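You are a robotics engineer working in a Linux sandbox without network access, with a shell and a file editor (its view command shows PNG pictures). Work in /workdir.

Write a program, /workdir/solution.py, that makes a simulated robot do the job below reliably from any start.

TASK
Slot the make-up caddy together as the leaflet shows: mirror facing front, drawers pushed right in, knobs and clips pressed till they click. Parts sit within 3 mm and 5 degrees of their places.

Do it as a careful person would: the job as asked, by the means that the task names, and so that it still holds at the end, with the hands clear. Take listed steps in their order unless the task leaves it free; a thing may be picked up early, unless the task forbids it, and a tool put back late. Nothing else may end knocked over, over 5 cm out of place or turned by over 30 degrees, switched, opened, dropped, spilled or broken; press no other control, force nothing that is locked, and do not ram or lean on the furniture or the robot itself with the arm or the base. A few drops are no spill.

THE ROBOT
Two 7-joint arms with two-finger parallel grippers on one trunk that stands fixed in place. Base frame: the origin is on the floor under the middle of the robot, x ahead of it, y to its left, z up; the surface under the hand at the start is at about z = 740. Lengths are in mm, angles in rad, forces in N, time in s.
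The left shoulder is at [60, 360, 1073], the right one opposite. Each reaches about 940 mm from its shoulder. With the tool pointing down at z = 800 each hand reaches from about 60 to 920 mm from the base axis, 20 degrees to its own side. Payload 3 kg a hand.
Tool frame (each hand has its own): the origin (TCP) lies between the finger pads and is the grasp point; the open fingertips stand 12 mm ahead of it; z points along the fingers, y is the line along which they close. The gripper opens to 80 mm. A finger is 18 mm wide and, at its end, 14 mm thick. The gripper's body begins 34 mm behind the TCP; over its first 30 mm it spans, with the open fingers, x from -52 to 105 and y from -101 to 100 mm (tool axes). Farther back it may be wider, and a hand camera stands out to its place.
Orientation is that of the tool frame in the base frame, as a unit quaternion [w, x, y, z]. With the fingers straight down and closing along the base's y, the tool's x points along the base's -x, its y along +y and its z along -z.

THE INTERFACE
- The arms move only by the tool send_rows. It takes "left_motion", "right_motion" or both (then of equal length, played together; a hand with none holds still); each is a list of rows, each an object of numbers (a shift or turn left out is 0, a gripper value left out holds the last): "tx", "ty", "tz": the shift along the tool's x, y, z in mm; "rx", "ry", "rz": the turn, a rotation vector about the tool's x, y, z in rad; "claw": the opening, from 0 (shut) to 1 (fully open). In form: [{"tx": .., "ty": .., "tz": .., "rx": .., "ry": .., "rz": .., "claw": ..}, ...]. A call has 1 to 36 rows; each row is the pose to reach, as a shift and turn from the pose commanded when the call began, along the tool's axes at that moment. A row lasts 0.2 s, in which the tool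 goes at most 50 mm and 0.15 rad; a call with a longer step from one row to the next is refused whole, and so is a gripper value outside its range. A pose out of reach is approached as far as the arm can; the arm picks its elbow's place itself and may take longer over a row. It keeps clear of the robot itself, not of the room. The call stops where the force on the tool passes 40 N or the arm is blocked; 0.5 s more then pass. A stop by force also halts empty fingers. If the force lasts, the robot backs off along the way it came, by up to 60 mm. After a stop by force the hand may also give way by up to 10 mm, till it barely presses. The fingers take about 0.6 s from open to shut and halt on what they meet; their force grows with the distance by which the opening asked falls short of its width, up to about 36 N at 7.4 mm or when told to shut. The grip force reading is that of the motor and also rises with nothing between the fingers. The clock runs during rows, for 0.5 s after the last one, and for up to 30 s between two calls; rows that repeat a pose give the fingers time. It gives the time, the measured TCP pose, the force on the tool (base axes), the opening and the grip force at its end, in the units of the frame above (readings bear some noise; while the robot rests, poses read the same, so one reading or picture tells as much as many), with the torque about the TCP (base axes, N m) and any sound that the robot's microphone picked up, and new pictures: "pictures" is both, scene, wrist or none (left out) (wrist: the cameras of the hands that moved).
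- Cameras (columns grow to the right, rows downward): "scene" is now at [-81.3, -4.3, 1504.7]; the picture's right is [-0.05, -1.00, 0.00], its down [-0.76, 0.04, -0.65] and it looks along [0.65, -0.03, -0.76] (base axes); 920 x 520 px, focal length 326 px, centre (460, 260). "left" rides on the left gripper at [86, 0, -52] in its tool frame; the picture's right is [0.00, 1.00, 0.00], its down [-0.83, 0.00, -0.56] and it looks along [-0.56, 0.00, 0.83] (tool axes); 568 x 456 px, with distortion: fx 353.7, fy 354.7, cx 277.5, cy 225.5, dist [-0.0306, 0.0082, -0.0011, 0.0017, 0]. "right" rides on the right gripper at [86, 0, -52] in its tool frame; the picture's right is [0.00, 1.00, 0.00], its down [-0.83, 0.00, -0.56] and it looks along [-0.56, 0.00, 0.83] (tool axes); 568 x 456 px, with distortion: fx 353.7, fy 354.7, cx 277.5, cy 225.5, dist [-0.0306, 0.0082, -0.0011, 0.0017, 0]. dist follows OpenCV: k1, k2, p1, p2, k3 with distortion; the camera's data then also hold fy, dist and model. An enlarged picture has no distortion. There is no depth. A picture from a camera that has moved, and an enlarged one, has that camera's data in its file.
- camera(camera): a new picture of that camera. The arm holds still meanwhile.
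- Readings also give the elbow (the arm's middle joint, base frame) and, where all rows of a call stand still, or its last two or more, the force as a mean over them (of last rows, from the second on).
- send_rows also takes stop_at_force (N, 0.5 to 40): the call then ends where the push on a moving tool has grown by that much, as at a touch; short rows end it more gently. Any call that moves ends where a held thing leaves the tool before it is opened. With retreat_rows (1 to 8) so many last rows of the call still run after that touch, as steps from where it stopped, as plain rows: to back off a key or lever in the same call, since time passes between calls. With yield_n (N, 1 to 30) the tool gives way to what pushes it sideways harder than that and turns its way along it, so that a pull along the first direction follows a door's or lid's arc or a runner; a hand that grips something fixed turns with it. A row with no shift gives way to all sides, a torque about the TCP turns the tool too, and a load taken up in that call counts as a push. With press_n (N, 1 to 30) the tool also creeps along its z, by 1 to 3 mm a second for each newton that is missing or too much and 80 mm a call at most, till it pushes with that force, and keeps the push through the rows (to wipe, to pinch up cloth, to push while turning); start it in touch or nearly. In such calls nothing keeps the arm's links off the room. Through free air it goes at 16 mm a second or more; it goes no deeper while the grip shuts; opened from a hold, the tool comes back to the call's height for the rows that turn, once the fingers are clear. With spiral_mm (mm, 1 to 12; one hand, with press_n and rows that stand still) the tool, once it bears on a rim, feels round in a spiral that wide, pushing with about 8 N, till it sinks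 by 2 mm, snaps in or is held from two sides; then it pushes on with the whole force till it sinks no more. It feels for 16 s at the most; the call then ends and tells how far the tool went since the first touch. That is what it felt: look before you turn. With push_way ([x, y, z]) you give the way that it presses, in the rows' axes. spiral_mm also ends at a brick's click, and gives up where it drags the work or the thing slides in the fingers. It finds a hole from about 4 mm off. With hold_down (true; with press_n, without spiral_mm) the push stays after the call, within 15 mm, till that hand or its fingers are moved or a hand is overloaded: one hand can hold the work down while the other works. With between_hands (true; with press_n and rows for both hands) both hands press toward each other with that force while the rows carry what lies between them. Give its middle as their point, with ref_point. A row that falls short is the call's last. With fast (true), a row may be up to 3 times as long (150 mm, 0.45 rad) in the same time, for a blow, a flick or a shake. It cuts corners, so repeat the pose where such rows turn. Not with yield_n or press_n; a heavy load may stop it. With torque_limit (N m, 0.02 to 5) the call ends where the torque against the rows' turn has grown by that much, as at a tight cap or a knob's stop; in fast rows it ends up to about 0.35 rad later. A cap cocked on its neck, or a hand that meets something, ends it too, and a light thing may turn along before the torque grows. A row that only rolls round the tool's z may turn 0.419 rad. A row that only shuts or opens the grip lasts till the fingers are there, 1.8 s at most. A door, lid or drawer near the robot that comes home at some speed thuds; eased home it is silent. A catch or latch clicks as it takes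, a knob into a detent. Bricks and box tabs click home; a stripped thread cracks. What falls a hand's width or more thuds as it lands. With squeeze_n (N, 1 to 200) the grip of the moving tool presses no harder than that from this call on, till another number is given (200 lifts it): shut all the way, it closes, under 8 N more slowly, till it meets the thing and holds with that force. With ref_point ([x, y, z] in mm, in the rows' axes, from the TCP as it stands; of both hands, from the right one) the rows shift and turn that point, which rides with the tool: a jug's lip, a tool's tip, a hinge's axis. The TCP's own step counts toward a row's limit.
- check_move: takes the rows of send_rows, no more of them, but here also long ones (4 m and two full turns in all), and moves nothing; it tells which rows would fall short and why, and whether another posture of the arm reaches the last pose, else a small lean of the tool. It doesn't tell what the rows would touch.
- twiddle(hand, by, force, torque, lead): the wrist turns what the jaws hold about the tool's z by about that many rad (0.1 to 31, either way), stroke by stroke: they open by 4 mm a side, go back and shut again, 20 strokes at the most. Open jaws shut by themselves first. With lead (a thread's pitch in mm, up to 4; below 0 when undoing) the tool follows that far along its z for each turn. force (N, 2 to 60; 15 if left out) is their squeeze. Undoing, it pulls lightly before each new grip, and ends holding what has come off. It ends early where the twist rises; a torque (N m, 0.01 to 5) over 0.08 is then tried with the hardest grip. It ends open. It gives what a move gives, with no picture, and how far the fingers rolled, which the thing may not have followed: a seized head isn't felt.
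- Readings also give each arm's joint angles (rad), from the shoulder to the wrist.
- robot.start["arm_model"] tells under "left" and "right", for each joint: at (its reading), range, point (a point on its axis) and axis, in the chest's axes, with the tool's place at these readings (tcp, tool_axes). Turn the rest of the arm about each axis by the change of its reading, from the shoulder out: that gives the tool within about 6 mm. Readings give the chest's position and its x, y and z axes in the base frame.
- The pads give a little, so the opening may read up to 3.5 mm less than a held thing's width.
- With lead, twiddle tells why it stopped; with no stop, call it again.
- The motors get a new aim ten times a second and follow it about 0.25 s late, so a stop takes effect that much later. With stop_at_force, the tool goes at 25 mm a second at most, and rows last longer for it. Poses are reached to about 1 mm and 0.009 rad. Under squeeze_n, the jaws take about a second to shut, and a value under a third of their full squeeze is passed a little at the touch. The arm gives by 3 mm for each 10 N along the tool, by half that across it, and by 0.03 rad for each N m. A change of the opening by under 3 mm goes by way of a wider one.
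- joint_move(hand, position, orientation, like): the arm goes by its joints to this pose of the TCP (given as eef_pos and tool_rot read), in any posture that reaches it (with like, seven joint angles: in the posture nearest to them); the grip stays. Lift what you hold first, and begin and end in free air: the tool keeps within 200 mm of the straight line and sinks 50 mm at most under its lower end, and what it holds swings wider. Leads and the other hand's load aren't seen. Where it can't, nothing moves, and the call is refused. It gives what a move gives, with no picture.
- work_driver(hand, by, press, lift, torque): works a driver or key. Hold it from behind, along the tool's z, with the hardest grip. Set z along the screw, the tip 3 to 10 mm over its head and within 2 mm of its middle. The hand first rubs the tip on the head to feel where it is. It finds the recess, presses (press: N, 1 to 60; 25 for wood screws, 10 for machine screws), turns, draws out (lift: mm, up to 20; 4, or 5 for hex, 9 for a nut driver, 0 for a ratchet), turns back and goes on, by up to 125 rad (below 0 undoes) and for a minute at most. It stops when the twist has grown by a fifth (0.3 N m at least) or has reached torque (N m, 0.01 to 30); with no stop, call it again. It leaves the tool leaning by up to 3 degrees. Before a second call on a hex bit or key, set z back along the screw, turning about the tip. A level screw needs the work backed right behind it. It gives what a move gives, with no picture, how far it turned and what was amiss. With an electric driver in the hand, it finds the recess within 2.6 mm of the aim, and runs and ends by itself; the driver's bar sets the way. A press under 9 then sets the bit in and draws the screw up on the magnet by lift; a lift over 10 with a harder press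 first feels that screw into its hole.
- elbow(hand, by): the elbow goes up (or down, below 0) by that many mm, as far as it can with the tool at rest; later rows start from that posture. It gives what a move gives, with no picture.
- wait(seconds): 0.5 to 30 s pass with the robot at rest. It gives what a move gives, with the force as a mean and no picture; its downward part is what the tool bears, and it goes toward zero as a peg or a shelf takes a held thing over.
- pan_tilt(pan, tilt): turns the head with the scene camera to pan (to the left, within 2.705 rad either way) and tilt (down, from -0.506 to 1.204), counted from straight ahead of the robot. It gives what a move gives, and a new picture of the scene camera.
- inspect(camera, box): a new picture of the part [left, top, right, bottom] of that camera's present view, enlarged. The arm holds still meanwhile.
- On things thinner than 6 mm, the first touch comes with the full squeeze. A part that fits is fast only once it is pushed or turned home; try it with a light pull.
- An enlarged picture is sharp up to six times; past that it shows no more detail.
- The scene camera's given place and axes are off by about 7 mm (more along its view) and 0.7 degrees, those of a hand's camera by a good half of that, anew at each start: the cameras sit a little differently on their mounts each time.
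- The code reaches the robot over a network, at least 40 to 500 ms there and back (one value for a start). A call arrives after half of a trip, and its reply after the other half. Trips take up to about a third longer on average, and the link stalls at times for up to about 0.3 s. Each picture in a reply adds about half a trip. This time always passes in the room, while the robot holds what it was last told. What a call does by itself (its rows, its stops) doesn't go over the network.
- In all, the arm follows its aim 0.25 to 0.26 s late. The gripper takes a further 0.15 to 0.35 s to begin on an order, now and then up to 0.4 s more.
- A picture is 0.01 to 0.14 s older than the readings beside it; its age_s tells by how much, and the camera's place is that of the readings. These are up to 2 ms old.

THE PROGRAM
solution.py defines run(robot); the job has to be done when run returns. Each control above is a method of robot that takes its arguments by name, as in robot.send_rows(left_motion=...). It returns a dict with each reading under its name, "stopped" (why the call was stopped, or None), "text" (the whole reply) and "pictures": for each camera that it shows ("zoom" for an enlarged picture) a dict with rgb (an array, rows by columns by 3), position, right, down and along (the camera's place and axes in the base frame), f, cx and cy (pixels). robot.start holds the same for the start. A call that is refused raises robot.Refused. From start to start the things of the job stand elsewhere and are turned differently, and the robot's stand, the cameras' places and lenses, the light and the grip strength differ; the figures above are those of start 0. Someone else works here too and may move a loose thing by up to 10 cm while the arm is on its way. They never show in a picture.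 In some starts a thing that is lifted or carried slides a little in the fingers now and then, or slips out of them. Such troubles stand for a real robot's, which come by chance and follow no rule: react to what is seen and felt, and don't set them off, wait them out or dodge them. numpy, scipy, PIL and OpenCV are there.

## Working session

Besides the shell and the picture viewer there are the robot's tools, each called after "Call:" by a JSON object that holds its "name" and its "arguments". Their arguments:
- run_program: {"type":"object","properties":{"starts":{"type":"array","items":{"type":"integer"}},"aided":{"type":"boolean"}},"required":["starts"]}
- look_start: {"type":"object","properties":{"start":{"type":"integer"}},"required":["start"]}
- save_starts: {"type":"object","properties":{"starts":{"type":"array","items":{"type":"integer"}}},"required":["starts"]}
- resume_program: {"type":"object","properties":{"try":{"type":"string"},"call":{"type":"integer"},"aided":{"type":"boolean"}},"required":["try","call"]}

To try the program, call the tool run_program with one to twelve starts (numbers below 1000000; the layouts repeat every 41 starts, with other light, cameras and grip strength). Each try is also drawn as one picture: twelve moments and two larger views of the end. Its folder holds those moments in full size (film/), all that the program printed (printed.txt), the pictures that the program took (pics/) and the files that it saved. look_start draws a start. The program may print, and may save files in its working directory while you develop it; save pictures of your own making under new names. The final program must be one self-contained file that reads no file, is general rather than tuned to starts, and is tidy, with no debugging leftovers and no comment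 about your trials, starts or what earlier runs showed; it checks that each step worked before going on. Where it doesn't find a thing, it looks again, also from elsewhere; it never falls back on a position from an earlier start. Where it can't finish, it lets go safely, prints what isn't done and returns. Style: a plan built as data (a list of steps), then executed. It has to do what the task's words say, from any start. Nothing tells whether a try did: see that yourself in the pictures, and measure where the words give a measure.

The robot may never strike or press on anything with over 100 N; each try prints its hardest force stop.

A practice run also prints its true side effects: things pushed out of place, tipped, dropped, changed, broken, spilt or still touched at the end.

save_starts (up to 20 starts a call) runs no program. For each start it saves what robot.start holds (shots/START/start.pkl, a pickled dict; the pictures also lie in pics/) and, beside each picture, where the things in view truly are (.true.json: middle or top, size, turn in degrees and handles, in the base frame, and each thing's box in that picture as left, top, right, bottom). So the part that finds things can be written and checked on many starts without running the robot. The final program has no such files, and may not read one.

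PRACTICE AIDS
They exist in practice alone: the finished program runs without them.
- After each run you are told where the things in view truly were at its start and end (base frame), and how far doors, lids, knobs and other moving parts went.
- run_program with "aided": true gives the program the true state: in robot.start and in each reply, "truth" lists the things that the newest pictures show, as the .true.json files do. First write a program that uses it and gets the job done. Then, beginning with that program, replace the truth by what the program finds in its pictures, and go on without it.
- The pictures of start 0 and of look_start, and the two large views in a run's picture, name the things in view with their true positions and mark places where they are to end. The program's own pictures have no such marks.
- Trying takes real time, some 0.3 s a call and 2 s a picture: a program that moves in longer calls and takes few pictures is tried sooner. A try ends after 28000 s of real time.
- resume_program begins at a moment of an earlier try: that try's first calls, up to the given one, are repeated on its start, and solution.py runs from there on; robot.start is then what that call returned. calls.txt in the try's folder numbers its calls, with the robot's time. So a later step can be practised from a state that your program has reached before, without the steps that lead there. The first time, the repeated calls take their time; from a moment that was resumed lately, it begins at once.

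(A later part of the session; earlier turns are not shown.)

Call:
{"name": "run_program", "arguments": {"starts": [24,26,41,43,45,47,50,52,54,66]}}

```text
start 24: the program ran to its end; ended at 1894 s after 1026 calls; force stops 0; side effects: none; picture: runs/032_start24/film.png
truly, at the start (base frame, mm): caddy base middle [484.0, -63.0, 746.0], turned -152.0 degrees; sloping side wall middle [578.0, 238.0, 792.0], turned -90.0 degrees; left post wall middle [578.0, 151.0, 830.0], turned -90.0 degrees; sloping side wall middle [578.0, 196.0, 792.0], turned -90.0 degrees; right post wall middle [578.0, 115.0, 830.0], turned -90.0 degrees; pocket front middle [701.0, 240.0, 772.0], turned 90.0 degrees; pocket divider middle [746.0, 240.0, 782.0], turned 90.0 degrees; pocket front middle [701.0, 144.0, 772.0], turned -90.0 degrees; pocket divider middle [746.0, 144.0, 782.0], turned -90.0 degrees; arched mirror middle [790.0, 192.0, 783.0], turned -90.0 degrees; long back board middle [793.0, -75.0, 788.0], turned -90.0 degrees; drawer shelf middle [726.0, -290.0, 758.0], turned -90.0 degrees; window board middle [724.0, -427.0, 758.0], turned -90.0 degrees; small drawer middle [531.0, -263.0, 759.0], turned -61.0 degrees; small drawer middle [552.0, -447.0, 759.0], turned -96.0 degrees; brush cup middle [770.0, 382.0, 790.0], turned 16.0 degrees
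truly, at the end (base frame, mm): caddy base middle [488.0, -40.0, 746.0], turned 0.0 degrees; sloping side wall middle [375.0, -41.0, 790.0], turned 0.0 degrees; left post wall middle [443.0, -40.0, 828.0], turned 0.0 degrees; sloping side wall middle [602.0, -39.0, 790.0], turned 0.0 degrees; right post wall middle [534.0, -39.0, 828.0], turned 0.0 degrees; pocket front middle [402.0, -87.0, 770.0], turned -180.0 degrees; pocket divider middle [401.0, -41.0, 780.0], turned -180.0 degrees; pocket front middle [576.0, -85.0, 770.0], turned 1.0 degrees; pocket divider middle [576.0, -39.0, 780.0], turned 1.0 degrees; arched mirror middle [488.0, -20.0, 901.0], turned 0.0 degrees; long back board middle [488.0, 7.0, 794.0], turned 0.0 degrees; window board middle [489.0, -48.0, 843.0], turned 0.0 degrees; small drawer middle [489.0, -45.0, 771.0], turned 0.0 degrees; small drawer middle [488.0, -46.0, 820.0], turned 0.0 degrees; brush cup middle [408.0, -18.0, 802.0], turned 180.0 degrees; drawer knob middle [489.0, -101.0, 820.0], turned -179.0 degrees
right post wall: 0.9 mm and 0.2 degrees from its place
left post wall: 0.2 mm and 0.2 degrees from its place
right side wall: 0.3 mm and 0.1 degrees from its place
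left side wall: 0.4 mm and 0.3 degrees from its place
back board: 1.1 mm and 0.4 degrees from its place
right pocket front: 0.4 mm and 0.7 degrees from its place
left pocket front: 0.6 mm and 0.6 degrees from its place
right divider: 0.6 mm and 0.4 degrees from its place
left divider: 0.2 mm and 0.3 degrees from its place
shelf: 0.7 mm and 0.3 degrees from its place
window board: 0.8 mm and 0.2 degrees from its place
lower drawer: 1.0 mm and 0.3 degrees from its place
upper drawer: 1.7 mm and 1.4 degrees from its place
lower knob: 0.9 mm and 0.5 degrees from its place
upper knob: 1.0 mm and 0.9 degrees from its place
mirror: 1.0 mm and 0.1 degrees from its place
right clip: 0.4 mm and 1.3 degrees from its place
left clip: 0.6 mm and 0.7 degrees from its place
cup: 0.6 mm and 0.6 degrees from its place
look it over: the lower drawer no longer sits right.
The caddy is assembled.

start 26: the program ran to its end; ended at 1759 s after 993 calls; force stops 0; side effects: none; picture: runs/032_start26/film.png
truly, at the start (base frame, mm): caddy base middle [516.0, -21.0, 746.0], turned -153.0 degrees; sloping side wall middle [578.0, 238.0, 792.0], turned -90.0 degrees; left post wall middle [578.0, 152.0, 830.0], turned -90.0 degrees; sloping side wall middle [578.0, 196.0, 792.0], turned -90.0 degrees; right post wall middle [578.0, 115.0, 830.0], turned -90.0 degrees; pocket front middle [701.0, 240.0, 772.0], turned 90.0 degrees; pocket divider middle [746.0, 240.0, 782.0], turned 90.0 degrees; pocket front middle [701.0, 144.0, 772.0], turned -90.0 degrees; pocket divider middle [746.0, 144.0, 782.0], turned -90.0 degrees; arched mirror middle [790.0, 192.0, 783.0], turned -90.0 degrees; long back board middle [793.0, -75.0, 788.0], turned -90.0 degrees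; drawer shelf middle [726.0, -290.0, 758.0], turned -90.0 degrees; window board middle [724.0, -427.0, 758.0], turned -90.0 degrees; small drawer middle [593.0, -310.0, 759.0], turned -90.0 degrees; small drawer middle [597.0, -437.0, 759.0], turned -92.0 degrees; brush cup middle [427.0, 288.0, 790.0], turned 81.0 degrees
truly, at the end (base frame, mm): caddy base middle [486.0, -53.0, 746.0], turned 1.0 degrees; sloping side wall middle [373.0, -55.0, 790.0], turned 1.0 degrees; left post wall middle [440.0, -54.0, 828.0], turned 1.0 degrees; sloping side wall middle [600.0, -51.0, 790.0], turned 1.0 degrees; right post wall middle [532.0, -52.0, 828.0], turned 1.0 degrees; pocket front middle [400.0, -100.0, 770.0], turned -179.0 degrees; pocket divider middle [399.0, -54.0, 780.0], turned -179.0 degrees; pocket front middle [575.0, -98.0, 770.0], turned 1.0 degrees; pocket divider middle [574.0, -52.0, 780.0], turned 1.0 degrees; arched mirror middle [487.0, -33.0, 901.0], turned 1.0 degrees; long back board middle [486.0, -6.0, 794.0], turned 1.0 degrees; window board middle [487.0, -60.0, 843.0], turned 1.0 degrees; small drawer middle [487.0, -59.0, 771.0], turned 1.0 degrees; small drawer middle [486.0, -59.0, 820.0], turned 1.0 degrees; brush cup middle [405.0, -31.0, 802.0], turned 0.0 degrees; drawer knob middle [487.0, -114.0, 820.0], turned -179.0 degrees
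right post wall: 1.0 mm and 0.2 degrees from its place
left post wall: 1.1 mm and 0.2 degrees from its place
right side wall: 0.8 mm and 0.5 degrees from its place
left side wall: 0.3 mm and 0.2 degrees from its place
back board: 0.1 mm and 0.2 degrees from its place
right pocket front: 0.4 mm and 0.6 degrees from its place
left pocket front: 0.4 mm and 0.1 degrees from its place
right divider: 0.8 mm and 0.1 degrees from its place
left divider: 0.3 mm and 0.3 degrees from its place
shelf: 0.6 mm and 0.3 degrees from its place
window board: 1.0 mm and 0.4 degrees from its place
lower drawer: 0.8 mm and 0.2 degrees from its place
upper drawer: 0.7 mm and 0.8 degrees from its place
lower knob: 1.1 mm and 0.4 degrees from its place
upper knob: 0.6 mm and 0.1 degrees from its place
mirror: 1.0 mm and 0.1 degrees from its place
right clip: 0.8 mm and 1.3 degrees from its place
left clip: 1.3 mm and 1.3 degrees from its place
cup: 1.1 mm and 0.7 degrees from its place
The caddy is assembled.

start 41: the program ran to its end; ended at 2299 s after 1050 calls; force stops 0; side effects: none; picture: runs/032_start41/film.png
truly, at the start (base frame, mm): caddy base middle [478.0, -66.0, 746.0], turned -143.0 degrees; sloping side wall middle [578.0, 238.0, 792.0], turned -90.0 degrees; left post wall middle [578.0, 152.0, 830.0], turned -90.0 degrees; sloping side wall middle [578.0, 196.0, 792.0], turned -90.0 degrees; right post wall middle [578.0, 115.0, 830.0], turned -90.0 degrees; pocket front middle [701.0, 240.0, 772.0], turned 90.0 degrees; pocket divider middle [746.0, 240.0, 782.0], turned 90.0 degrees; pocket front middle [701.0, 144.0, 772.0], turned -90.0 degrees; pocket divider middle [746.0, 144.0, 782.0], turned -90.0 degrees; arched mirror middle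 [790.0, 192.0, 783.0], turned -90.0 degrees; long back board middle [793.0, -75.0, 788.0], turned -90.0 degrees; drawer shelf middle [726.0, -290.0, 758.0], turned -90.0 degrees; window board middle [724.0, -427.0, 758.0], turned -90.0 degrees; small drawer middle [583.0, -301.0, 759.0], turned -99.0 degrees; small drawer middle [556.0, -442.0, 759.0], turned -67.0 degrees; brush cup middle [702.0, 384.0, 790.0], turned 4.0 degrees
truly, at the end (base frame, mm): caddy base middle [489.0, -48.0, 746.0], turned -1.0 degrees; sloping side wall middle [375.0, -47.0, 790.0], turned -1.0 degrees; left post wall middle [443.0, -48.0, 828.0], turned 0.0 degrees; sloping side wall middle [602.0, -49.0, 790.0], turned -1.0 degrees; right post wall middle [535.0, -49.0, 828.0], turned -1.0 degrees; pocket front middle [401.0, -94.0, 770.0], turned 179.0 degrees; pocket divider middle [401.0, -48.0, 780.0], turned 179.0 degrees; pocket front middle [576.0, -95.0, 770.0], turned 0.0 degrees; pocket divider middle [576.0, -49.0, 780.0], turned 0.0 degrees; arched mirror middle [489.0, -29.0, 901.0], turned 0.0 degrees; long back board middle [489.0, -1.0, 794.0], turned 179.0 degrees; window board middle [489.0, -56.0, 843.0], turned 0.0 degrees; small drawer middle [489.0, -55.0, 771.0], turned -1.0 degrees; small drawer middle [489.0, -54.0, 820.0], turned 0.0 degrees; brush cup middle [408.0, -24.0, 802.0], turned 180.0 degrees; drawer knob middle [489.0, -110.0, 820.0], turned 0.0 degrees
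right post wall: 0.6 mm and 0.2 degrees from its place
left post wall: 0.3 mm and 0.3 degrees from its place
right side wall: 0.5 mm and 0.3 degrees from its place
left side wall: 1.1 mm and 0.2 degrees from its place
back board: 0.8 mm and 0.3 degrees from its place
right pocket front: 0.6 mm and 0.9 degrees from its place
left pocket front: 0.5 mm and 0.5 degrees from its place
right divider: 0.4 mm and 0.1 degrees from its place
left divider: 0.4 mm and 0.4 degrees from its place
shelf: 1.0 mm and 0.3 degrees from its place
window board: 1.0 mm and 0.1 degrees from its place
lower drawer: 0.6 mm and 0.3 degrees from its place
upper drawer: 0.4 mm and 0.5 degrees from its place
lower knob: 0.8 mm and 0.4 degrees from its place
upper knob: 0.5 mm and 0.4 degrees from its place
mirror: the mirror does not go in.
mirror: 1.3 mm and 0.5 degrees from its place
right clip: 0.4 mm and 0.9 degrees from its place
left clip: 1.1 mm and 0.6 degrees from its place
cup: 0.7 mm and 1.2 degrees from its place
The caddy is assembled.

start 43: the program ran to its end; ended at 2331 s after 1113 calls; force stops 0; side effects: none; picture: runs/032_start43/film.png
truly, at the start (base frame, mm): caddy base middle [510.0, -38.0, 746.0], turned -4.0 degrees; sloping side wall middle [578.0, 188.0, 792.0], turned -90.0 degrees; left post wall middle [578.0, 102.0, 830.0], turned -90.0 degrees; sloping side wall middle [578.0, 146.0, 792.0], turned -90.0 degrees; right post wall middle [578.0, 65.0, 830.0], turned -90.0 degrees; pocket front middle [701.0, 190.0, 772.0], turned 90.0 degrees; pocket divider middle [746.0, 190.0, 782.0], turned 90.0 degrees; pocket front middle [701.0, 94.0, 772.0], turned -90.0 degrees; pocket divider middle [746.0, 94.0, 782.0], turned -90.0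 degrees; arched mirror middle [790.0, 142.0, 783.0], turned -90.0 degrees; long back board middle [793.0, -125.0, 788.0], turned -90.0 degrees; drawer shelf middle [734.0, -332.0, 758.0], turned -91.0 degrees; window board middle [724.0, -477.0, 758.0], turned -90.0 degrees; small drawer middle [534.0, -298.0, 759.0], turned -115.0 degrees; small drawer middle [541.0, -477.0, 759.0], turned -108.0 degrees; brush cup middle [503.0, 297.0, 790.0], turned -15.0 degrees
truly, at the end (base frame, mm): caddy base middle [486.0, -48.0, 746.0], turned -1.0 degrees; sloping side wall middle [373.0, -46.0, 790.0], turned -1.0 degrees; left post wall middle [440.0, -47.0, 828.0], turned -1.0 degrees; sloping side wall middle [600.0, -49.0, 790.0], turned -1.0 degrees; right post wall middle [533.0, -48.0, 828.0], turned -1.0 degrees; pocket front middle [398.0, -92.0, 770.0], turned 179.0 degrees; pocket divider middle [399.0, -46.0, 780.0], turned 179.0 degrees; pocket front middle [573.0, -95.0, 770.0], turned -1.0 degrees; pocket divider middle [574.0, -49.0, 780.0], turned -1.0 degrees; arched mirror middle [487.0, -28.0, 901.0], turned -1.0 degrees; long back board middle [487.0, -1.0, 794.0], turned 179.0 degrees; window board middle [486.0, -55.0, 843.0], turned 0.0 degrees; small drawer middle [486.0, -54.0, 771.0], turned -1.0 degrees; small drawer middle [487.0, -53.0, 820.0], turned -1.0 degrees; brush cup middle [406.0, -22.0, 802.0], turned 179.0 degrees; drawer knob middle [486.0, -109.0, 820.0], turned 179.0 degrees
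right post wall: 0.6 mm and 0.1 degrees from its place
left post wall: 0.3 mm and 0.2 degrees from its place
clear round the caddy: there is no room to grip the left clip.
right side wall: 0.7 mm and 0.3 degrees from its place
left side wall: 0.8 mm and 0.1 degrees from its place
back board: 1.1 mm and 1.4 degrees from its place
right pocket front: 0.5 mm and 0.6 degrees from its place
left pocket front: 1.1 mm and 0.2 degrees from its place
right divider: 0.5 mm and 0.3 degrees from its place
left divider: 0.6 mm and 0.0 degrees from its place
shelf: 1.4 mm and 0.1 degrees from its place
window board: 0.6 mm and 0.2 degrees from its place
lower drawer: the lower drawer slipped out of the fingers.
lower drawer: 0.6 mm and 0.1 degrees from its place
upper drawer: the upper drawer slipped out of the fingers.
upper drawer: 0.9 mm and 0.4 degrees from its place
lower knob: 1.1 mm and 0.9 degrees from its place
upper knob: 2.2 mm and 0.3 degrees from its place
mirror: 0.8 mm and 0.2 degrees from its place
right clip: the right clip slipped out of the fingers.
right clip: 0.6 mm and 0.7 degrees from its place
left clip: 0.5 mm and 1.3 degrees from its place
cup: 0.5 mm and 1.3 degrees from its place
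The caddy is assembled.

start 45: the program ran to its end; ended at 1560 s after 869 calls; force stops 0; side effects: none; picture: runs/032_start45/film.png
truly, at the start (base frame, mm): caddy base middle [503.0, -160.0, 746.0], turned 8.0 degrees; sloping side wall middle [578.0, 138.0, 792.0], turned -90.0 degrees; left post wall middle [578.0, 51.0, 830.0], turned -90.0 degrees; sloping side wall middle [578.0, 96.0, 792.0], turned -90.0 degrees; right post wall middle [578.0, 15.0, 830.0], turned -90.0 degrees; pocket front middle [701.0, 140.0, 772.0], turned 90.0 degrees; pocket divider middle [746.0, 140.0, 782.0], turned 90.0 degrees; pocket front middle [701.0, 44.0, 772.0], turned -90.0 degrees; pocket divider middle [746.0, 44.0, 782.0], turned -90.0 degrees; arched mirror middle [790.0, 92.0, 783.0], turned -90.0 degrees; long back board middle [793.0, -175.0, 788.0], turned -90.0 degrees; drawer shelf middle [726.0, -390.0, 758.0], turned -90.0 degrees; window board middle [724.0, -527.0, 758.0], turned -90.0 degrees; small drawer middle [503.0, -394.0, 759.0], turned -87.0 degrees; small drawer middle [573.0, -505.0, 759.0], turned -85.0 degrees; brush cup middle [462.0, 235.0, 790.0], turned 112.0 degrees
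truly, at the end (base frame, mm): caddy base middle [486.0, -81.0, 746.0], turned 0.0 degrees; sloping side wall middle [373.0, -80.0, 790.0], turned 0.0 degrees; left post wall middle [440.0, -81.0, 828.0], turned 0.0 degrees; sloping side wall middle [600.0, -81.0, 790.0], turned 0.0 degrees; right post wall middle [532.0, -81.0, 828.0], turned 0.0 degrees; pocket front middle [398.0, -126.0, 770.0], turned 180.0 degrees; pocket divider middle [399.0, -80.0, 780.0], turned 180.0 degrees; pocket front middle [574.0, -127.0, 770.0], turned 0.0 degrees; pocket divider middle [574.0, -81.0, 780.0], turned 0.0 degrees; arched mirror middle [486.0, -61.0, 901.0], turned 0.0 degrees; long back board middle [486.0, -34.0, 794.0], turned 180.0 degrees; window board middle [486.0, -88.0, 843.0], turned 0.0 degrees; small drawer middle [486.0, -86.0, 820.0], turned 0.0 degrees; small drawer middle [486.0, -87.0, 771.0], turned 0.0 degrees; brush cup middle [405.0, -58.0, 802.0], turned 0.0 degrees; drawer knob middle [486.0, -142.0, 820.0], turned 180.0 degrees
right post wall: 0.6 mm and 0.3 degrees from its place
left post wall: 0.9 mm and 0.2 degrees from its place
right side wall: 1.8 mm and 0.3 degrees from its place
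left side wall: 0.2 mm and 0.2 degrees from its place
back board: 0.5 mm and 0.7 degrees from its place
right pocket front: 0.5 mm and 1.1 degrees from its place
left pocket front: 0.9 mm and 0.3 degrees from its place
right divider: 0.3 mm and 0.1 degrees from its place
left divider: 0.8 mm and 0.2 degrees from its place
shelf: 0.8 mm and 0.2 degrees from its place
window board: 1.2 mm and 0.2 degrees from its place
lower drawer: 1.3 mm and 0.4 degrees from its place
upper drawer: 0.7 mm and 0.2 degrees from its place
lower knob: 0.7 mm and 0.3 degrees from its place
upper knob: 0.8 mm and 0.2 degrees from its place
mirror: 1.4 mm and 0.5 degrees from its place
right clip: 0.7 mm and 0.9 degrees from its place
left clip: 1.4 mm and 0.8 degrees from its place
cup: 1.3 mm and 0.9 degrees from its place
The caddy is assembled.

start 47: the program ran to its end; ended at 1708 s after 967 calls; force stops 0; side effects: none; picture: runs/032_start47/film.png
truly, at the start (base frame, mm): caddy base middle [562.0, -54.0, 746.0], turned -103.0 degrees; sloping side wall middle [578.0, 238.0, 792.0], turned -90.0 degrees; left post wall middle [578.0, 152.0, 830.0], turned -90.0 degrees; sloping side wall middle [578.0, 196.0, 792.0], turned -90.0 degrees; right post wall middle [578.0, 115.0, 830.0], turned -90.0 degrees; pocket front middle [701.0, 240.0, 772.0], turned 90.0 degrees; pocket divider middle [746.0, 240.0, 782.0], turned 90.0 degrees; pocket front middle [701.0, 144.0, 772.0], turned -90.0 degrees; pocket divider middle [746.0, 144.0, 782.0], turned -90.0 degrees; arched mirror middle [790.0, 192.0, 783.0], turned -90.0 degrees; long back board middle [793.0, -75.0, 788.0], turned -90.0 degrees; drawer shelf middle [720.0, -303.0, 754.0], turned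 -89.0 degrees; window board middle [724.0, -427.0, 758.0], turned -90.0 degrees; small drawer middle [505.0, -273.0, 759.0], turned -55.0 degrees; small drawer middle [566.0, -439.0, 759.0], turned -125.0 degrees; brush cup middle [530.0, 353.0, 790.0], turned 36.0 degrees
truly, at the end (base frame, mm): caddy base middle [494.0, -59.0, 746.0], turned -1.0 degrees; sloping side wall middle [380.0, -57.0, 790.0], turned -1.0 degrees; left post wall middle [448.0, -58.0, 828.0], turned -1.0 degrees; sloping side wall middle [607.0, -61.0, 790.0], turned -1.0 degrees; right post wall middle [539.0, -60.0, 828.0], turned -1.0 degrees; pocket front middle [405.0, -103.0, 770.0], turned 179.0 degrees; pocket divider middle [406.0, -57.0, 780.0], turned 179.0 degrees; pocket front middle [580.0, -107.0, 770.0], turned -1.0 degrees; pocket divider middle [581.0, -61.0, 780.0], turned -1.0 degrees; arched mirror middle [494.0, -40.0, 901.0], turned -1.0 degrees; long back board middle [494.0, -12.0, 794.0], turned 179.0 degrees; window board middle [494.0, -67.0, 843.0], turned -1.0 degrees; small drawer middle [494.0, -65.0, 771.0], turned -1.0 degrees; small drawer middle [493.0, -65.0, 820.0], turned -1.0 degrees; brush cup middle [413.0, -33.0, 802.0], turned 180.0 degrees; drawer knob middle [493.0, -121.0, 771.0], turned 179.0 degrees
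right post wall: 1.9 mm and 0.3 degrees from its place
left post wall: 0.7 mm and 0.1 degrees from its place
right side wall: 0.5 mm and 0.2 degrees from its place
left side wall: 0.6 mm and 0.4 degrees from its place
back board: 1.9 mm and 1.0 degrees from its place
right pocket front: 0.1 mm and 0.6 degrees from its place
left pocket front: 0.4 mm and 0.4 degrees from its place
right divider: 1.1 mm and 0.6 degrees from its place
left divider: 0.6 mm and 0.0 degrees from its place
shelf: 0.7 mm and 0.1 degrees from its place
window board: 0.7 mm and 0.3 degrees from its place
lower drawer: 0.9 mm and 0.3 degrees from its place
upper drawer: 1.3 mm and 1.5 degrees from its place
lower knob: 1.2 mm and 0.3 degrees from its place
upper knob: 1.3 mm and 0.8 degrees from its place
mirror: 1.2 mm and 0.2 degrees from its place
right clip: 0.2 mm and 1.0 degrees from its place
left clip: 1.3 mm and 1.0 degrees from its place
cup: 0.6 mm and 1.1 degrees from its place
The caddy is assembled.

start 50: the program ran to its end; ended at 2493 s after 1314 calls; force stops 0; side effects: none; picture: runs/032_start50/film.png
truly, at the start (base frame, mm): caddy base middle [563.0, -96.0, 746.0], turned -88.0 degrees; sloping side wall middle [578.0, 238.0, 792.0], turned -90.0 degrees; left post wall middle [578.0, 152.0, 830.0], turned -90.0 degrees; sloping side wall middle [578.0, 196.0, 792.0], turned -90.0 degrees; right post wall middle [578.0, 115.0, 830.0], turned -90.0 degrees; pocket front middle [701.0, 240.0, 772.0], turned 90.0 degrees; pocket divider middle [746.0, 240.0, 782.0], turned 90.0 degrees; pocket front middle [701.0, 144.0, 772.0], turned -90.0 degrees; pocket divider middle [746.0, 144.0, 782.0], turned -90.0 degrees; arched mirror middle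 [790.0, 192.0, 783.0], turned -90.0 degrees; long back board middle [793.0, -75.0, 788.0], turned -90.0 degrees; drawer shelf middle [726.0, -290.0, 758.0], turned -90.0 degrees; window board middle [724.0, -427.0, 758.0], turned -90.0 degrees; small drawer middle [503.0, -288.0, 759.0], turned -88.0 degrees; small drawer middle [515.0, -414.0, 759.0], turned -80.0 degrees; brush cup middle [404.0, 122.0, 790.0], turned 138.0 degrees
truly, at the end (base frame, mm): caddy base middle [487.0, -51.0, 746.0], turned -1.0 degrees; sloping side wall middle [373.0, -49.0, 790.0], turned -1.0 degrees; left post wall middle [441.0, -50.0, 828.0], turned -1.0 degrees; sloping side wall middle [600.0, -52.0, 790.0], turned -1.0 degrees; right post wall middle [533.0, -51.0, 828.0], turned -1.0 degrees; pocket front middle [399.0, -95.0, 770.0], turned 179.0 degrees; pocket divider middle [399.0, -49.0, 780.0], turned 179.0 degrees; pocket front middle [574.0, -98.0, 770.0], turned -1.0 degrees; pocket divider middle [575.0, -52.0, 780.0], turned -1.0 degrees; arched mirror middle [487.0, -31.0, 901.0], turned -1.0 degrees; long back board middle [488.0, -4.0, 794.0], turned -1.0 degrees; drawer shelf middle [486.0, -54.0, 798.0], turned 179.0 degrees; window board middle [487.0, -58.0, 843.0], turned -1.0 degrees; small drawer middle [487.0, -57.0, 771.0], turned -1.0 degrees; small drawer middle [487.0, -56.0, 820.0], turned -1.0 degrees; brush cup middle [406.0, -27.0, 802.0], turned -1.0 degrees
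right post wall: 1.3 mm and 0.2 degrees from its place
left post wall: 0.4 mm and 0.2 degrees from its place
right side wall: 0.2 mm and 0.2 degrees from its place
left side wall: 0.9 mm and 0.1 degrees from its place
back board: 0.6 mm and 0.3 degrees from its place
right pocket front: 0.4 mm and 0.5 degrees from its place
left pocket front: 0.2 mm and 0.6 degrees from its place
right divider: 0.2 mm and 0.1 degrees from its place
left divider: 0.6 mm and 0.3 degrees from its place
clear round the caddy again: there is no room to grip the lower knob.
shelf: the shelf slipped out of the fingers.
shelf: 1.3 mm and 0.1 degrees from its place
window board: 0.4 mm and 0.1 degrees from its place
lower drawer: 1.0 mm and 0.2 degrees from its place
upper drawer: the upper drawer slipped out of the fingers.
upper drawer: 0.9 mm and 1.1 degrees from its place
lower knob: 1.0 mm and 0.7 degrees from its place
upper knob: 0.8 mm and 0.4 degrees from its place
mirror: 0.8 mm and 0.4 degrees from its place
right clip: 1.4 mm and 0.8 degrees from its place
left clip: 0.9 mm and 0.4 degrees from its place
cup: 1.9 mm and 1.4 degrees from its place
upper drawer: 1.2 mm and 0.3 degrees from its place
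The caddy is assembled.

start 52: the program ran to its end; ended at 1651 s after 931 calls; force stops 0; side effects: none; picture: runs/032_start52/film.png
truly, at the start (base frame, mm): caddy base middle [553.0, -43.0, 746.0], turned -87.0 degrees; sloping side wall middle [578.0, 238.0, 792.0], turned -90.0 degrees; left post wall middle [578.0, 151.0, 830.0], turned -90.0 degrees; sloping side wall middle [578.0, 196.0, 792.0], turned -90.0 degrees; right post wall middle [578.0, 115.0, 830.0], turned -90.0 degrees; pocket front middle [701.0, 240.0, 772.0], turned 90.0 degrees; pocket divider middle [746.0, 240.0, 782.0], turned 90.0 degrees; pocket front middle [701.0, 144.0, 772.0], turned -90.0 degrees; pocket divider middle [746.0, 144.0, 782.0], turned -90.0 degrees; arched mirror middle [790.0, 192.0, 783.0], turned -90.0 degrees; long back board middle [793.0, -75.0, 788.0], turned -90.0 degrees; drawer shelf middle [732.0, -307.0, 755.0], turned -89.0 degrees; window board middle [724.0, -427.0, 758.0], turned -90.0 degrees; small drawer middle [519.0, -261.0, 759.0], turned -101.0 degrees; small drawer middle [571.0, -464.0, 759.0], turned -112.0 degrees; brush cup middle [722.0, 394.0, 790.0], turned 155.0 degrees
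truly, at the end (base frame, mm): caddy base middle [489.0, -55.0, 746.0], turned 0.0 degrees; sloping side wall middle [376.0, -55.0, 790.0], turned -1.0 degrees; left post wall middle [443.0, -55.0, 828.0], turned -1.0 degrees; sloping side wall middle [603.0, -56.0, 790.0], turned 0.0 degrees; right post wall middle [535.0, -55.0, 828.0], turned 0.0 degrees; pocket front middle [401.0, -101.0, 770.0], turned 179.0 degrees; pocket divider middle [402.0, -55.0, 780.0], turned 179.0 degrees; pocket front middle [577.0, -102.0, 770.0], turned 0.0 degrees; pocket divider middle [577.0, -56.0, 780.0], turned 0.0 degrees; arched mirror middle [489.0, -36.0, 901.0], turned 0.0 degrees; long back board middle [490.0, -8.0, 794.0], turned 0.0 degrees; window board middle [489.0, -63.0, 843.0], turned 0.0 degrees; small drawer middle [490.0, -61.0, 771.0], turned 0.0 degrees; small drawer middle [489.0, -61.0, 820.0], turned 0.0 degrees; brush cup middle [408.0, -32.0, 802.0], turned -1.0 degrees; drawer knob middle [489.0, -117.0, 820.0], turned 180.0 degrees
right post wall: 0.5 mm and 0.1 degrees from its place
left post wall: 0.6 mm and 0.1 degrees from its place
right side wall: 0.7 mm and 0.2 degrees from its place
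left side wall: 0.8 mm and 0.2 degrees from its place
back board: 0.8 mm and 0.3 degrees from its place
right pocket front: 0.4 mm and 0.4 degrees from its place
left pocket front: 0.7 mm and 0.4 degrees from its place
right divider: 0.7 mm and 0.1 degrees from its place
left divider: 0.9 mm and 0.1 degrees from its place
shelf: 1.1 mm and 0.2 degrees from its place
window board: 0.5 mm and 0.1 degrees from its place
lower drawer: 0.7 mm and 0.3 degrees from its place
upper drawer: 1.2 mm and 1.5 degrees from its place
lower knob: 0.8 mm and 0.1 degrees from its place
upper knob: 0.7 mm and 1.1 degrees from its place
mirror: 0.8 mm and 0.3 degrees from its place
right clip: 1.8 mm and 1.7 degrees from its place
left clip: 0.8 mm and 0.3 degrees from its place
cup: 0.9 mm and 1.2 degrees from its place
The caddy is assembled.

start 54: the program ran to its end; ended at 1966 s after 1066 calls; force stops 0; side effects: none; picture: runs/032_start54/film.png
truly, at the start (base frame, mm): caddy base middle [480.0, -75.0, 746.0], turned -173.0 degrees; sloping side wall middle [578.0, 238.0, 792.0], turned -90.0 degrees; left post wall middle [578.0, 151.0, 830.0], turned -90.0 degrees; sloping side wall middle [578.0, 196.0, 792.0], turned -90.0 degrees; right post wall middle [578.0, 115.0, 830.0], turned -90.0 degrees; pocket front middle [701.0, 240.0, 772.0], turned 90.0 degrees; pocket divider middle [746.0, 240.0, 782.0], turned 90.0 degrees; pocket front middle [701.0, 144.0, 772.0], turned -90.0 degrees; pocket divider middle [746.0, 144.0, 782.0], turned -90.0 degrees; arched mirror middle [790.0, 192.0, 783.0], turned -90.0 degrees; long back board middle [793.0, -75.0, 788.0], turned -90.0 degrees; drawer shelf middle [726.0, -290.0, 758.0], turned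 -90.0 degrees; window board middle [726.0, -427.0, 758.0], turned -88.0 degrees; small drawer middle [482.0, -225.0, 759.0], turned -83.0 degrees; small drawer middle [587.0, -463.0, 759.0], turned -75.0 degrees; brush cup middle [687.0, -66.0, 790.0], turned -45.0 degrees
truly, at the end (base frame, mm): caddy base middle [487.0, -52.0, 746.0], turned -1.0 degrees; sloping side wall middle [374.0, -50.0, 790.0], turned -1.0 degrees; left post wall middle [441.0, -51.0, 828.0], turned -1.0 degrees; sloping side wall middle [601.0, -54.0, 790.0], turned -1.0 degrees; right post wall middle [533.0, -53.0, 828.0], turned -1.0 degrees; pocket front middle [399.0, -97.0, 770.0], turned 179.0 degrees; pocket divider middle [399.0, -51.0, 780.0], turned 179.0 degrees; pocket front middle [574.0, -100.0, 770.0], turned -1.0 degrees; pocket divider middle [575.0, -54.0, 780.0], turned -1.0 degrees; arched mirror middle [488.0, -33.0, 901.0], turned -1.0 degrees; long back board middle [488.0, -5.0, 794.0], turned -1.0 degrees; window board middle [487.0, -59.0, 843.0], turned -1.0 degrees; small drawer middle [487.0, -58.0, 771.0], turned -1.0 degrees; small drawer middle [488.0, -58.0, 820.0], turned -1.0 degrees; brush cup middle [408.0, -27.0, 802.0], turned 178.0 degrees; drawer knob middle [487.0, -113.0, 820.0], turned 179.0 degrees
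right post wall: 0.6 mm and 0.1 degrees from its place
left post wall: 0.6 mm and 0.1 degrees from its place
right side wall: 0.2 mm and 0.3 degrees from its place
left side wall: 0.5 mm and 0.3 degrees from its place
back board: 1.2 mm and 0.2 degrees from its place
right pocket front: 0.5 mm and 0.9 degrees from its place
left pocket front: 0.7 mm and 0.4 degrees from its place
right divider: 0.1 mm and 0.5 degrees from its place
left divider: 0.5 mm and 0.1 degrees from its place
shelf: 0.5 mm and 0.3 degrees from its place
window board: 0.5 mm and 0.1 degrees from its place
lower drawer: 0.6 mm and 0.5 degrees from its place
upper drawer: 0.8 mm and 0.4 degrees from its place
lower knob: 1.1 mm and 0.4 degrees from its place
upper knob: 1.0 mm and 0.6 degrees from its place
mirror: 1.0 mm and 0.2 degrees from its place
right clip: 0.2 mm and 1.1 degrees from its place
left clip: 0.8 mm and 1.4 degrees from its place
cup: 1.2 mm and 0.7 degrees from its place
The caddy is assembled.

start 66: the program ran to its end; ended at 2024 s after 1035 calls; force stops 0; side effects: none; picture: runs/032_start66/film.png
truly, at the start (base frame, mm): caddy base middle [485.0, -141.0, 746.0], turned 33.0 degrees; sloping side wall middle [578.0, 138.0, 792.0], turned -90.0 degrees; left post wall middle [578.0, 51.0, 830.0], turned -90.0 degrees; sloping side wall middle [578.0, 96.0, 792.0], turned -90.0 degrees; right post wall middle [578.0, 15.0, 830.0], turned -90.0 degrees; pocket front middle [701.0, 140.0, 772.0], turned 90.0 degrees; pocket divider middle [746.0, 140.0, 782.0], turned 90.0 degrees; pocket front middle [701.0, 44.0, 772.0], turned -90.0 degrees; pocket divider middle [746.0, 44.0, 782.0], turned -90.0 degrees; arched mirror middle [790.0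, 92.0, 783.0], turned -90.0 degrees; long back board middle [793.0, -175.0, 788.0], turned -90.0 degrees; drawer shelf middle [726.0, -390.0, 758.0], turned -90.0 degrees; window board middle [726.0, -527.0, 758.0], turned -85.0 degrees; small drawer middle [484.0, -355.0, 759.0], turned -84.0 degrees; small drawer middle [537.0, -509.0, 759.0], turned -79.0 degrees; brush cup middle [401.0, 205.0, 790.0], turned -113.0 degrees
truly, at the end (base frame, mm): caddy base middle [489.0, -80.0, 746.0], turned 0.0 degrees; sloping side wall middle [376.0, -80.0, 790.0], turned 0.0 degrees; left post wall middle [443.0, -80.0, 828.0], turned 0.0 degrees; sloping side wall middle [603.0, -79.0, 790.0], turned 0.0 degrees; right post wall middle [535.0, -79.0, 828.0], turned 0.0 degrees; pocket front middle [402.0, -126.0, 770.0], turned -180.0 degrees; pocket divider middle [402.0, -80.0, 780.0], turned -180.0 degrees; pocket front middle [577.0, -126.0, 770.0], turned 1.0 degrees; pocket divider middle [577.0, -80.0, 780.0], turned 0.0 degrees; arched mirror middle [489.0, -60.0, 901.0], turned 0.0 degrees; long back board middle [489.0, -33.0, 794.0], turned 0.0 degrees; window board middle [489.0, -87.0, 843.0], turned 1.0 degrees; small drawer middle [490.0, -85.0, 820.0], turned 0.0 degrees; small drawer middle [489.0, -86.0, 771.0], turned 0.0 degrees; brush cup middle [408.0, -57.0, 802.0], turned 180.0 degrees; drawer knob middle [490.0, -141.0, 820.0], turned -180.0 degrees
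right post wall: 0.4 mm and 0.2 degrees from its place
left post wall: 0.3 mm and 0.2 degrees from its place
right side wall: 0.5 mm and 0.2 degrees from its place
left side wall: the left side wall slipped out of the fingers.
left side wall: 1.0 mm and 0.3 degrees from its place
back board: 1.2 mm and 0.3 degrees from its place
right pocket front: 0.6 mm and 1.1 degrees from its place
left pocket front: 1.1 mm and 0.4 degrees from its place
right divider: 0.4 mm and 0.2 degrees from its place
left divider: 0.4 mm and 0.3 degrees from its place
shelf: 0.7 mm and 0.2 degrees from its place
window board: 1.3 mm and 0.1 degrees from its place
lower drawer: 0.6 mm and 0.4 degrees from its place
upper drawer: 0.8 mm and 0.2 degrees from its place
lower knob: 0.7 mm and 0.2 degrees from its place
upper knob: 1.3 mm and 0.4 degrees from its place
mirror: 0.8 mm and 0.1 degrees from its place
right clip: 0.5 mm and 1.6 degrees from its place
left clip: 0.9 mm and 0.4 degrees from its place
cup: the cup slipped out of the fingers.
cup: 1.7 mm and 1.2 degrees from its place
The caddy is assembled.
```

```bash
cd /workdir && ls runs/032_start24 | grep -v '^f[0-9]' | tr '\n' ' '; echo; awk '/== step 24/{p=1} p' runs/032_start24/log.txt | grep -v '^#' | cut -c1-170 | head -90
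```

```text
calls.txt film film.png log.txt pics printed.txt solution.py state01.pkl state02.pkl state03.pkl state04.pkl state05.pkl state06.pkl state07.pkl state08.pkl state09.pkl state10.pkl state11.pkl state12.pkl state13.pkl state14.pkl state15.pkl state16.pkl state17.pkl state18.pkl state19.pkl state20.pkl state21.pkl state22.pkl state23.pkl state24.pkl 
== step 24 look it over calls 946 clock 1738 real 1781
  f195 3.5s track base [-0.36 -0.12 -0.15  0.01  0.05  0.01] sup 0.74
  f196 0.1s track right post wall [ 0.16  0.13 -0.14 -0.04  0.02 -0.23] sup 0.84
  PLACED right post wall [ 0.08  0.13 -0.37 -0.04 -0.04 -0.2 ] [0.42 0.21]
  f197 0.1s track left post wall [ 0.53 -0.36  0.04  0.01  0.4  -0.49] sup 0.79
  PLACED left post wall [-0.26 -0.03  0.01  0.    0.35 -0.09] [0.21 0.36]
  f198 0.1s track right side wall [ 0.07  0.41 -0.08  0.16 -0.6  -0.6 ] sup 0.87
  PLACED right side wall [ 0.46  0.43 -0.38  0.37 -0.2  -0.38] [0.53 0.56]
  f199 0.1s track left side wall [-0.1  -0.1  -0.66  0.52  0.27  0.  ] sup 0.80
  PLACED left side wall [-0.12  0.36 -0.08  0.37  0.29 -0.17] [0.16 0.5 ]
  f200 0.1s track back board [ 0.36 -0.05  0.33  0.27  0.12  0.06] sup 0.89
  PLACED back board [0.27 0.15 0.33 0.27 0.12 0.06] [0.49 0.3 ]
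  f201 0.1s track right pocket front [-0.08  0.02 -0.42 -0.12  0.24  0.25] sup 0.88
  PLACED right pocket front [-0.16 -0.01 -0.42 -0.12  0.24  0.25] [0.43 0.37]
  f202 0.1s track left pocket front [-0.06  0.33 -0.12 -0.04 -0.11 -0.32] sup 0.86
  PLACED left pocket front [-0.02  0.31 -0.12 -0.04 -0.11 -0.32] [0.35 0.34]
  f203 0.1s track right divider [ 0.29  0.09 -0.42 -0.09 -0.14  0.11] sup 0.94
  PLACED right divider [ 0.36  0.05 -0.42 -0.09 -0.14  0.11] [0.52 0.2 ]
  f204 0.0s track left divider [-0.18  0.36 -0.23 -0.53  0.33  0.1 ] sup 0.84
  PLACED left divider [-0.35  0.1  -0.23 -0.53  0.33  0.1 ] [0.46 0.64]
  f205 0.0s track shelf [-0.04 -0.02 -0.01  0.01  0.01 -0.07] sup 0.91
  PLACED shelf [-0.04 -0.02 -0.01  0.01  0.01 -0.07] [0.05 0.07]
  f206 0.1s track window board [ 0.38 -0.27  0.14 -0.    0.01  0.13] sup 0.85
  PLACED window board [ 0.37 -0.27  0.14 -0.    0.01  0.13] [0.48 0.14]
  f207 0.1s track lower drawer [-0.08 -1.28 -0.37  0.12 -0.15  0.34] sup 0.84
  PLACED lower drawer [-0.03 -1.26  2.17  0.04  0.57  0.51] [2.52 0.77]
  f208 0.4s track upper drawer [-0.04 -0.45  0.28 -0.54  0.07  0.22] sup 0.65
  PLACED upper drawer [-0.49 -0.48 -0.4  -1.21 -0.08 -0.18] [0.65 1.22]
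  f209 0.3s track lower knob [ 0.18 -0.39 -0.21 -0.22 -0.01 -0.04] sup 0.64
  PLACED lower knob [ 0.19 -0.39 -0.23 -0.22 -0.01 -0.04] [0.48 0.23]
  f210 0.4s track upper knob [-0.17 -0.16  0.02 -0.08  0.04 -0.05] sup 0.63
  PLACED upper knob [-0.17 -0.16  0.01 -0.08  0.04 -0.05] [0.23 0.1 ]
  f211 0.1s track mirror [0.29 0.22 0.35 0.12 0.19 0.17] sup 0.79
  PLACED mirror [0.17 0.3  0.35 0.12 0.19 0.17] [0.51 0.28]
  f212 0.1s track right clip [-0.02 -0.06 -0.1  -0.94  0.67 -0.14] sup 0.78
  PLACED right clip [-0.09 -0.16 -0.1  -0.94  0.67 -0.14] [0.12 1.16]
  f213 0.0s track left clip [ 0.45 -0.26  0.06 -0.31 -0.25 -0.06] sup 0.80
  PLACED left clip [ 0.48 -0.29  0.06 -0.31 -0.25 -0.06] [0.52 0.4 ]
  f214 0.4s track cup [ 0.86 -0.53  0.79 -0.09 -1.2  -1.03] sup 0.64
  PLACED cup [ 2.17 -0.39  0.44  0.3  -1.02 -1.43] [1.5  1.78]
  f215 0.2s track base [ 0.7   0.08 -0.39  0.04  0.1  -0.11] sup 0.79
  f216 0.0s track lower drawer [-0.15 -0.55  0.32 -1.67 -0.89 -0.35] sup 0.80
  PLACED lower drawer [ 0.14 -1.1   2.86 -1.74 -0.17 -0.2 ] [2.91 1.76]
  > push_home right lower drawer
  grasp 0.4s -1.7 right lower drawer [ 27.   -61.26  30.5 ] z [ 0.    0.87 -0.5 ] x [0.   0.5  0.87] turn 0 lean 0
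  < push_home 11s None
  f217 2.1s track base [ 0.37  3.74 -0.2   0.06  0.02  0.87] sup 0.77
  f218 0.3s track lower drawer [ 0.51  0.32  0.45 -1.19  0.21  0.13] sup 0.75
  PLACED lower drawer [ 0.59 -0.07  3.33 -2.93  0.03 -0.06] [3.48 2.93]
  > push_home right lower drawer
  grasp 0.4s -2.9 right lower drawer [-27.   -61.26  30.5 ] z [ 0.    0.87 -0.5 ] x [0.   0.5  0.87] turn 0 lean 0
  < push_home 11s None
  f219 1.4s track base [ 0.09  3.32 -0.1   0.09  0.07 -0.29] sup 0.80
  f220 0.0s track lower drawer [ 0.02  0.26  0.65  0.47 -0.25  0.01] sup 0.83
  PLACED lower drawer [ 0.68  0.41  3.97 -2.46 -0.21 -0.05] [4.18 2.47]
  > push_home right lower drawer
  grasp 0.6s -3.2 right lower drawer [-27.   -61.26  30.5 ] z [ 0.    0.87 -0.5 ] x [0.   0.5  0.87] turn 0 lean 0
  < push_home 11s None
  f221 1.6s track base [ 0.69  2.46 -0.21  0.09  0.06 -0.23] sup 0.79
  f222 0.1s track lower drawer [-0.03  0.02  0.14 -0.55  0.06  0.09] sup 0.79
  PLACED lower drawer [ 0.63 -0.15  4.12 -3.01 -0.16  0.04] [4.22 3.01]
  > push_home right lower drawer
  grasp 0.5s -3.3 right lower drawer [-27.   -61.26  30.5 ] z [ 0.    0.87 -0.5 ] x [0.   0.5  0.87] turn 0 lean 0
  < push_home 11s None
TROUBLE the lower drawer no longer sits right
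  > regroup
  f223 1.1s track base [-0.4   2.3   0.09 -0.06 -0.06 -0.22] sup 0.77
  < regroup
== step 24 look it over calls 1018 clock 1872 real 1874
  f224 3.5s track base [-0.6   0.02 -0.25 -0.07  0.03 -0.13] sup 0.75
  f225 0.1s track right post wall [ 0.13  0.1  -0.13 -0.08  0.08 -0.09] sup 0.81
  PLACED right post wall [-0.02  0.06 -0.36 -0.07  0.01 -0.06] [0.4 0.1]
  f226 0.6s track left post wall [ 0.5  -0.29  0.23 -0.06  0.31 -0.5 ] sup 0.76
  PLACED left post wall [-0.17 -0.06  0.19 -0.07  0.26 -0.1 ] [0.25 0.29]
  f227 0.1s track right side wall [ 0.02  0.49 -0.04  0.26 -0.47 -0.4 ] sup 0.88
  PLACED right side wall [ 0.32  0.57 -0.33  0.46 -0.07 -0.18] [0.51 0.5 ]
  f228 0.1s track left side wall [-0.01 -0.19 -0.43  0.48  0.21  0.19] sup 0.80
  PLACED left side wall [0.01 0.25 0.14 0.34 0.24 0.01] [0.22 0.41]
  f229 0.1s track back board [ 0.4  -0.01  0.47  0.52  0.08  0.02] sup 0.90
  PLACED back board [0.34 0.38 0.47 0.52 0.08 0.02] [0.61 0.53]
  f230 0.1s track right pocket front [-0.14 -0.19 -0.13 -0.04  0.27  0.25] sup 0.86
  PLACED right pocket front [-0.22 -0.2  -0.13 -0.04  0.27  0.25] [0.27 0.37]
  f231 0.1s track left pocket front [ 0.08  0.17  0.14  0.11 -0.2  -0.59] sup 0.84
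  PLACED left pocket front [ 0.15  0.2   0.14  0.11 -0.2  -0.59] [0.24 0.64]
  f232 0.1s track right divider [ 0.13 -0.14  0.05  0.31 -0.04  0.31] sup 0.90
  PLACED right divider [ 0.15  0.01  0.05  0.31 -0.04  0.31] [0.2  0.44]
  f233 0.0s track left divider [-0.12  0.36  0.   -0.35  0.53  0.05] sup 0.83
  PLACED left divider [-0.38  0.19  0.   -0.35  0.53  0.06] [0.38 0.64]
  f234 0.0s track shelf [-0.09  0.34 -0.01  0.01 -0.08 -0.03] sup 0.89
  PLACED shelf [-0.08  0.34 -0.01  0.01 -0.08 -0.03] [0.35 0.09]
```

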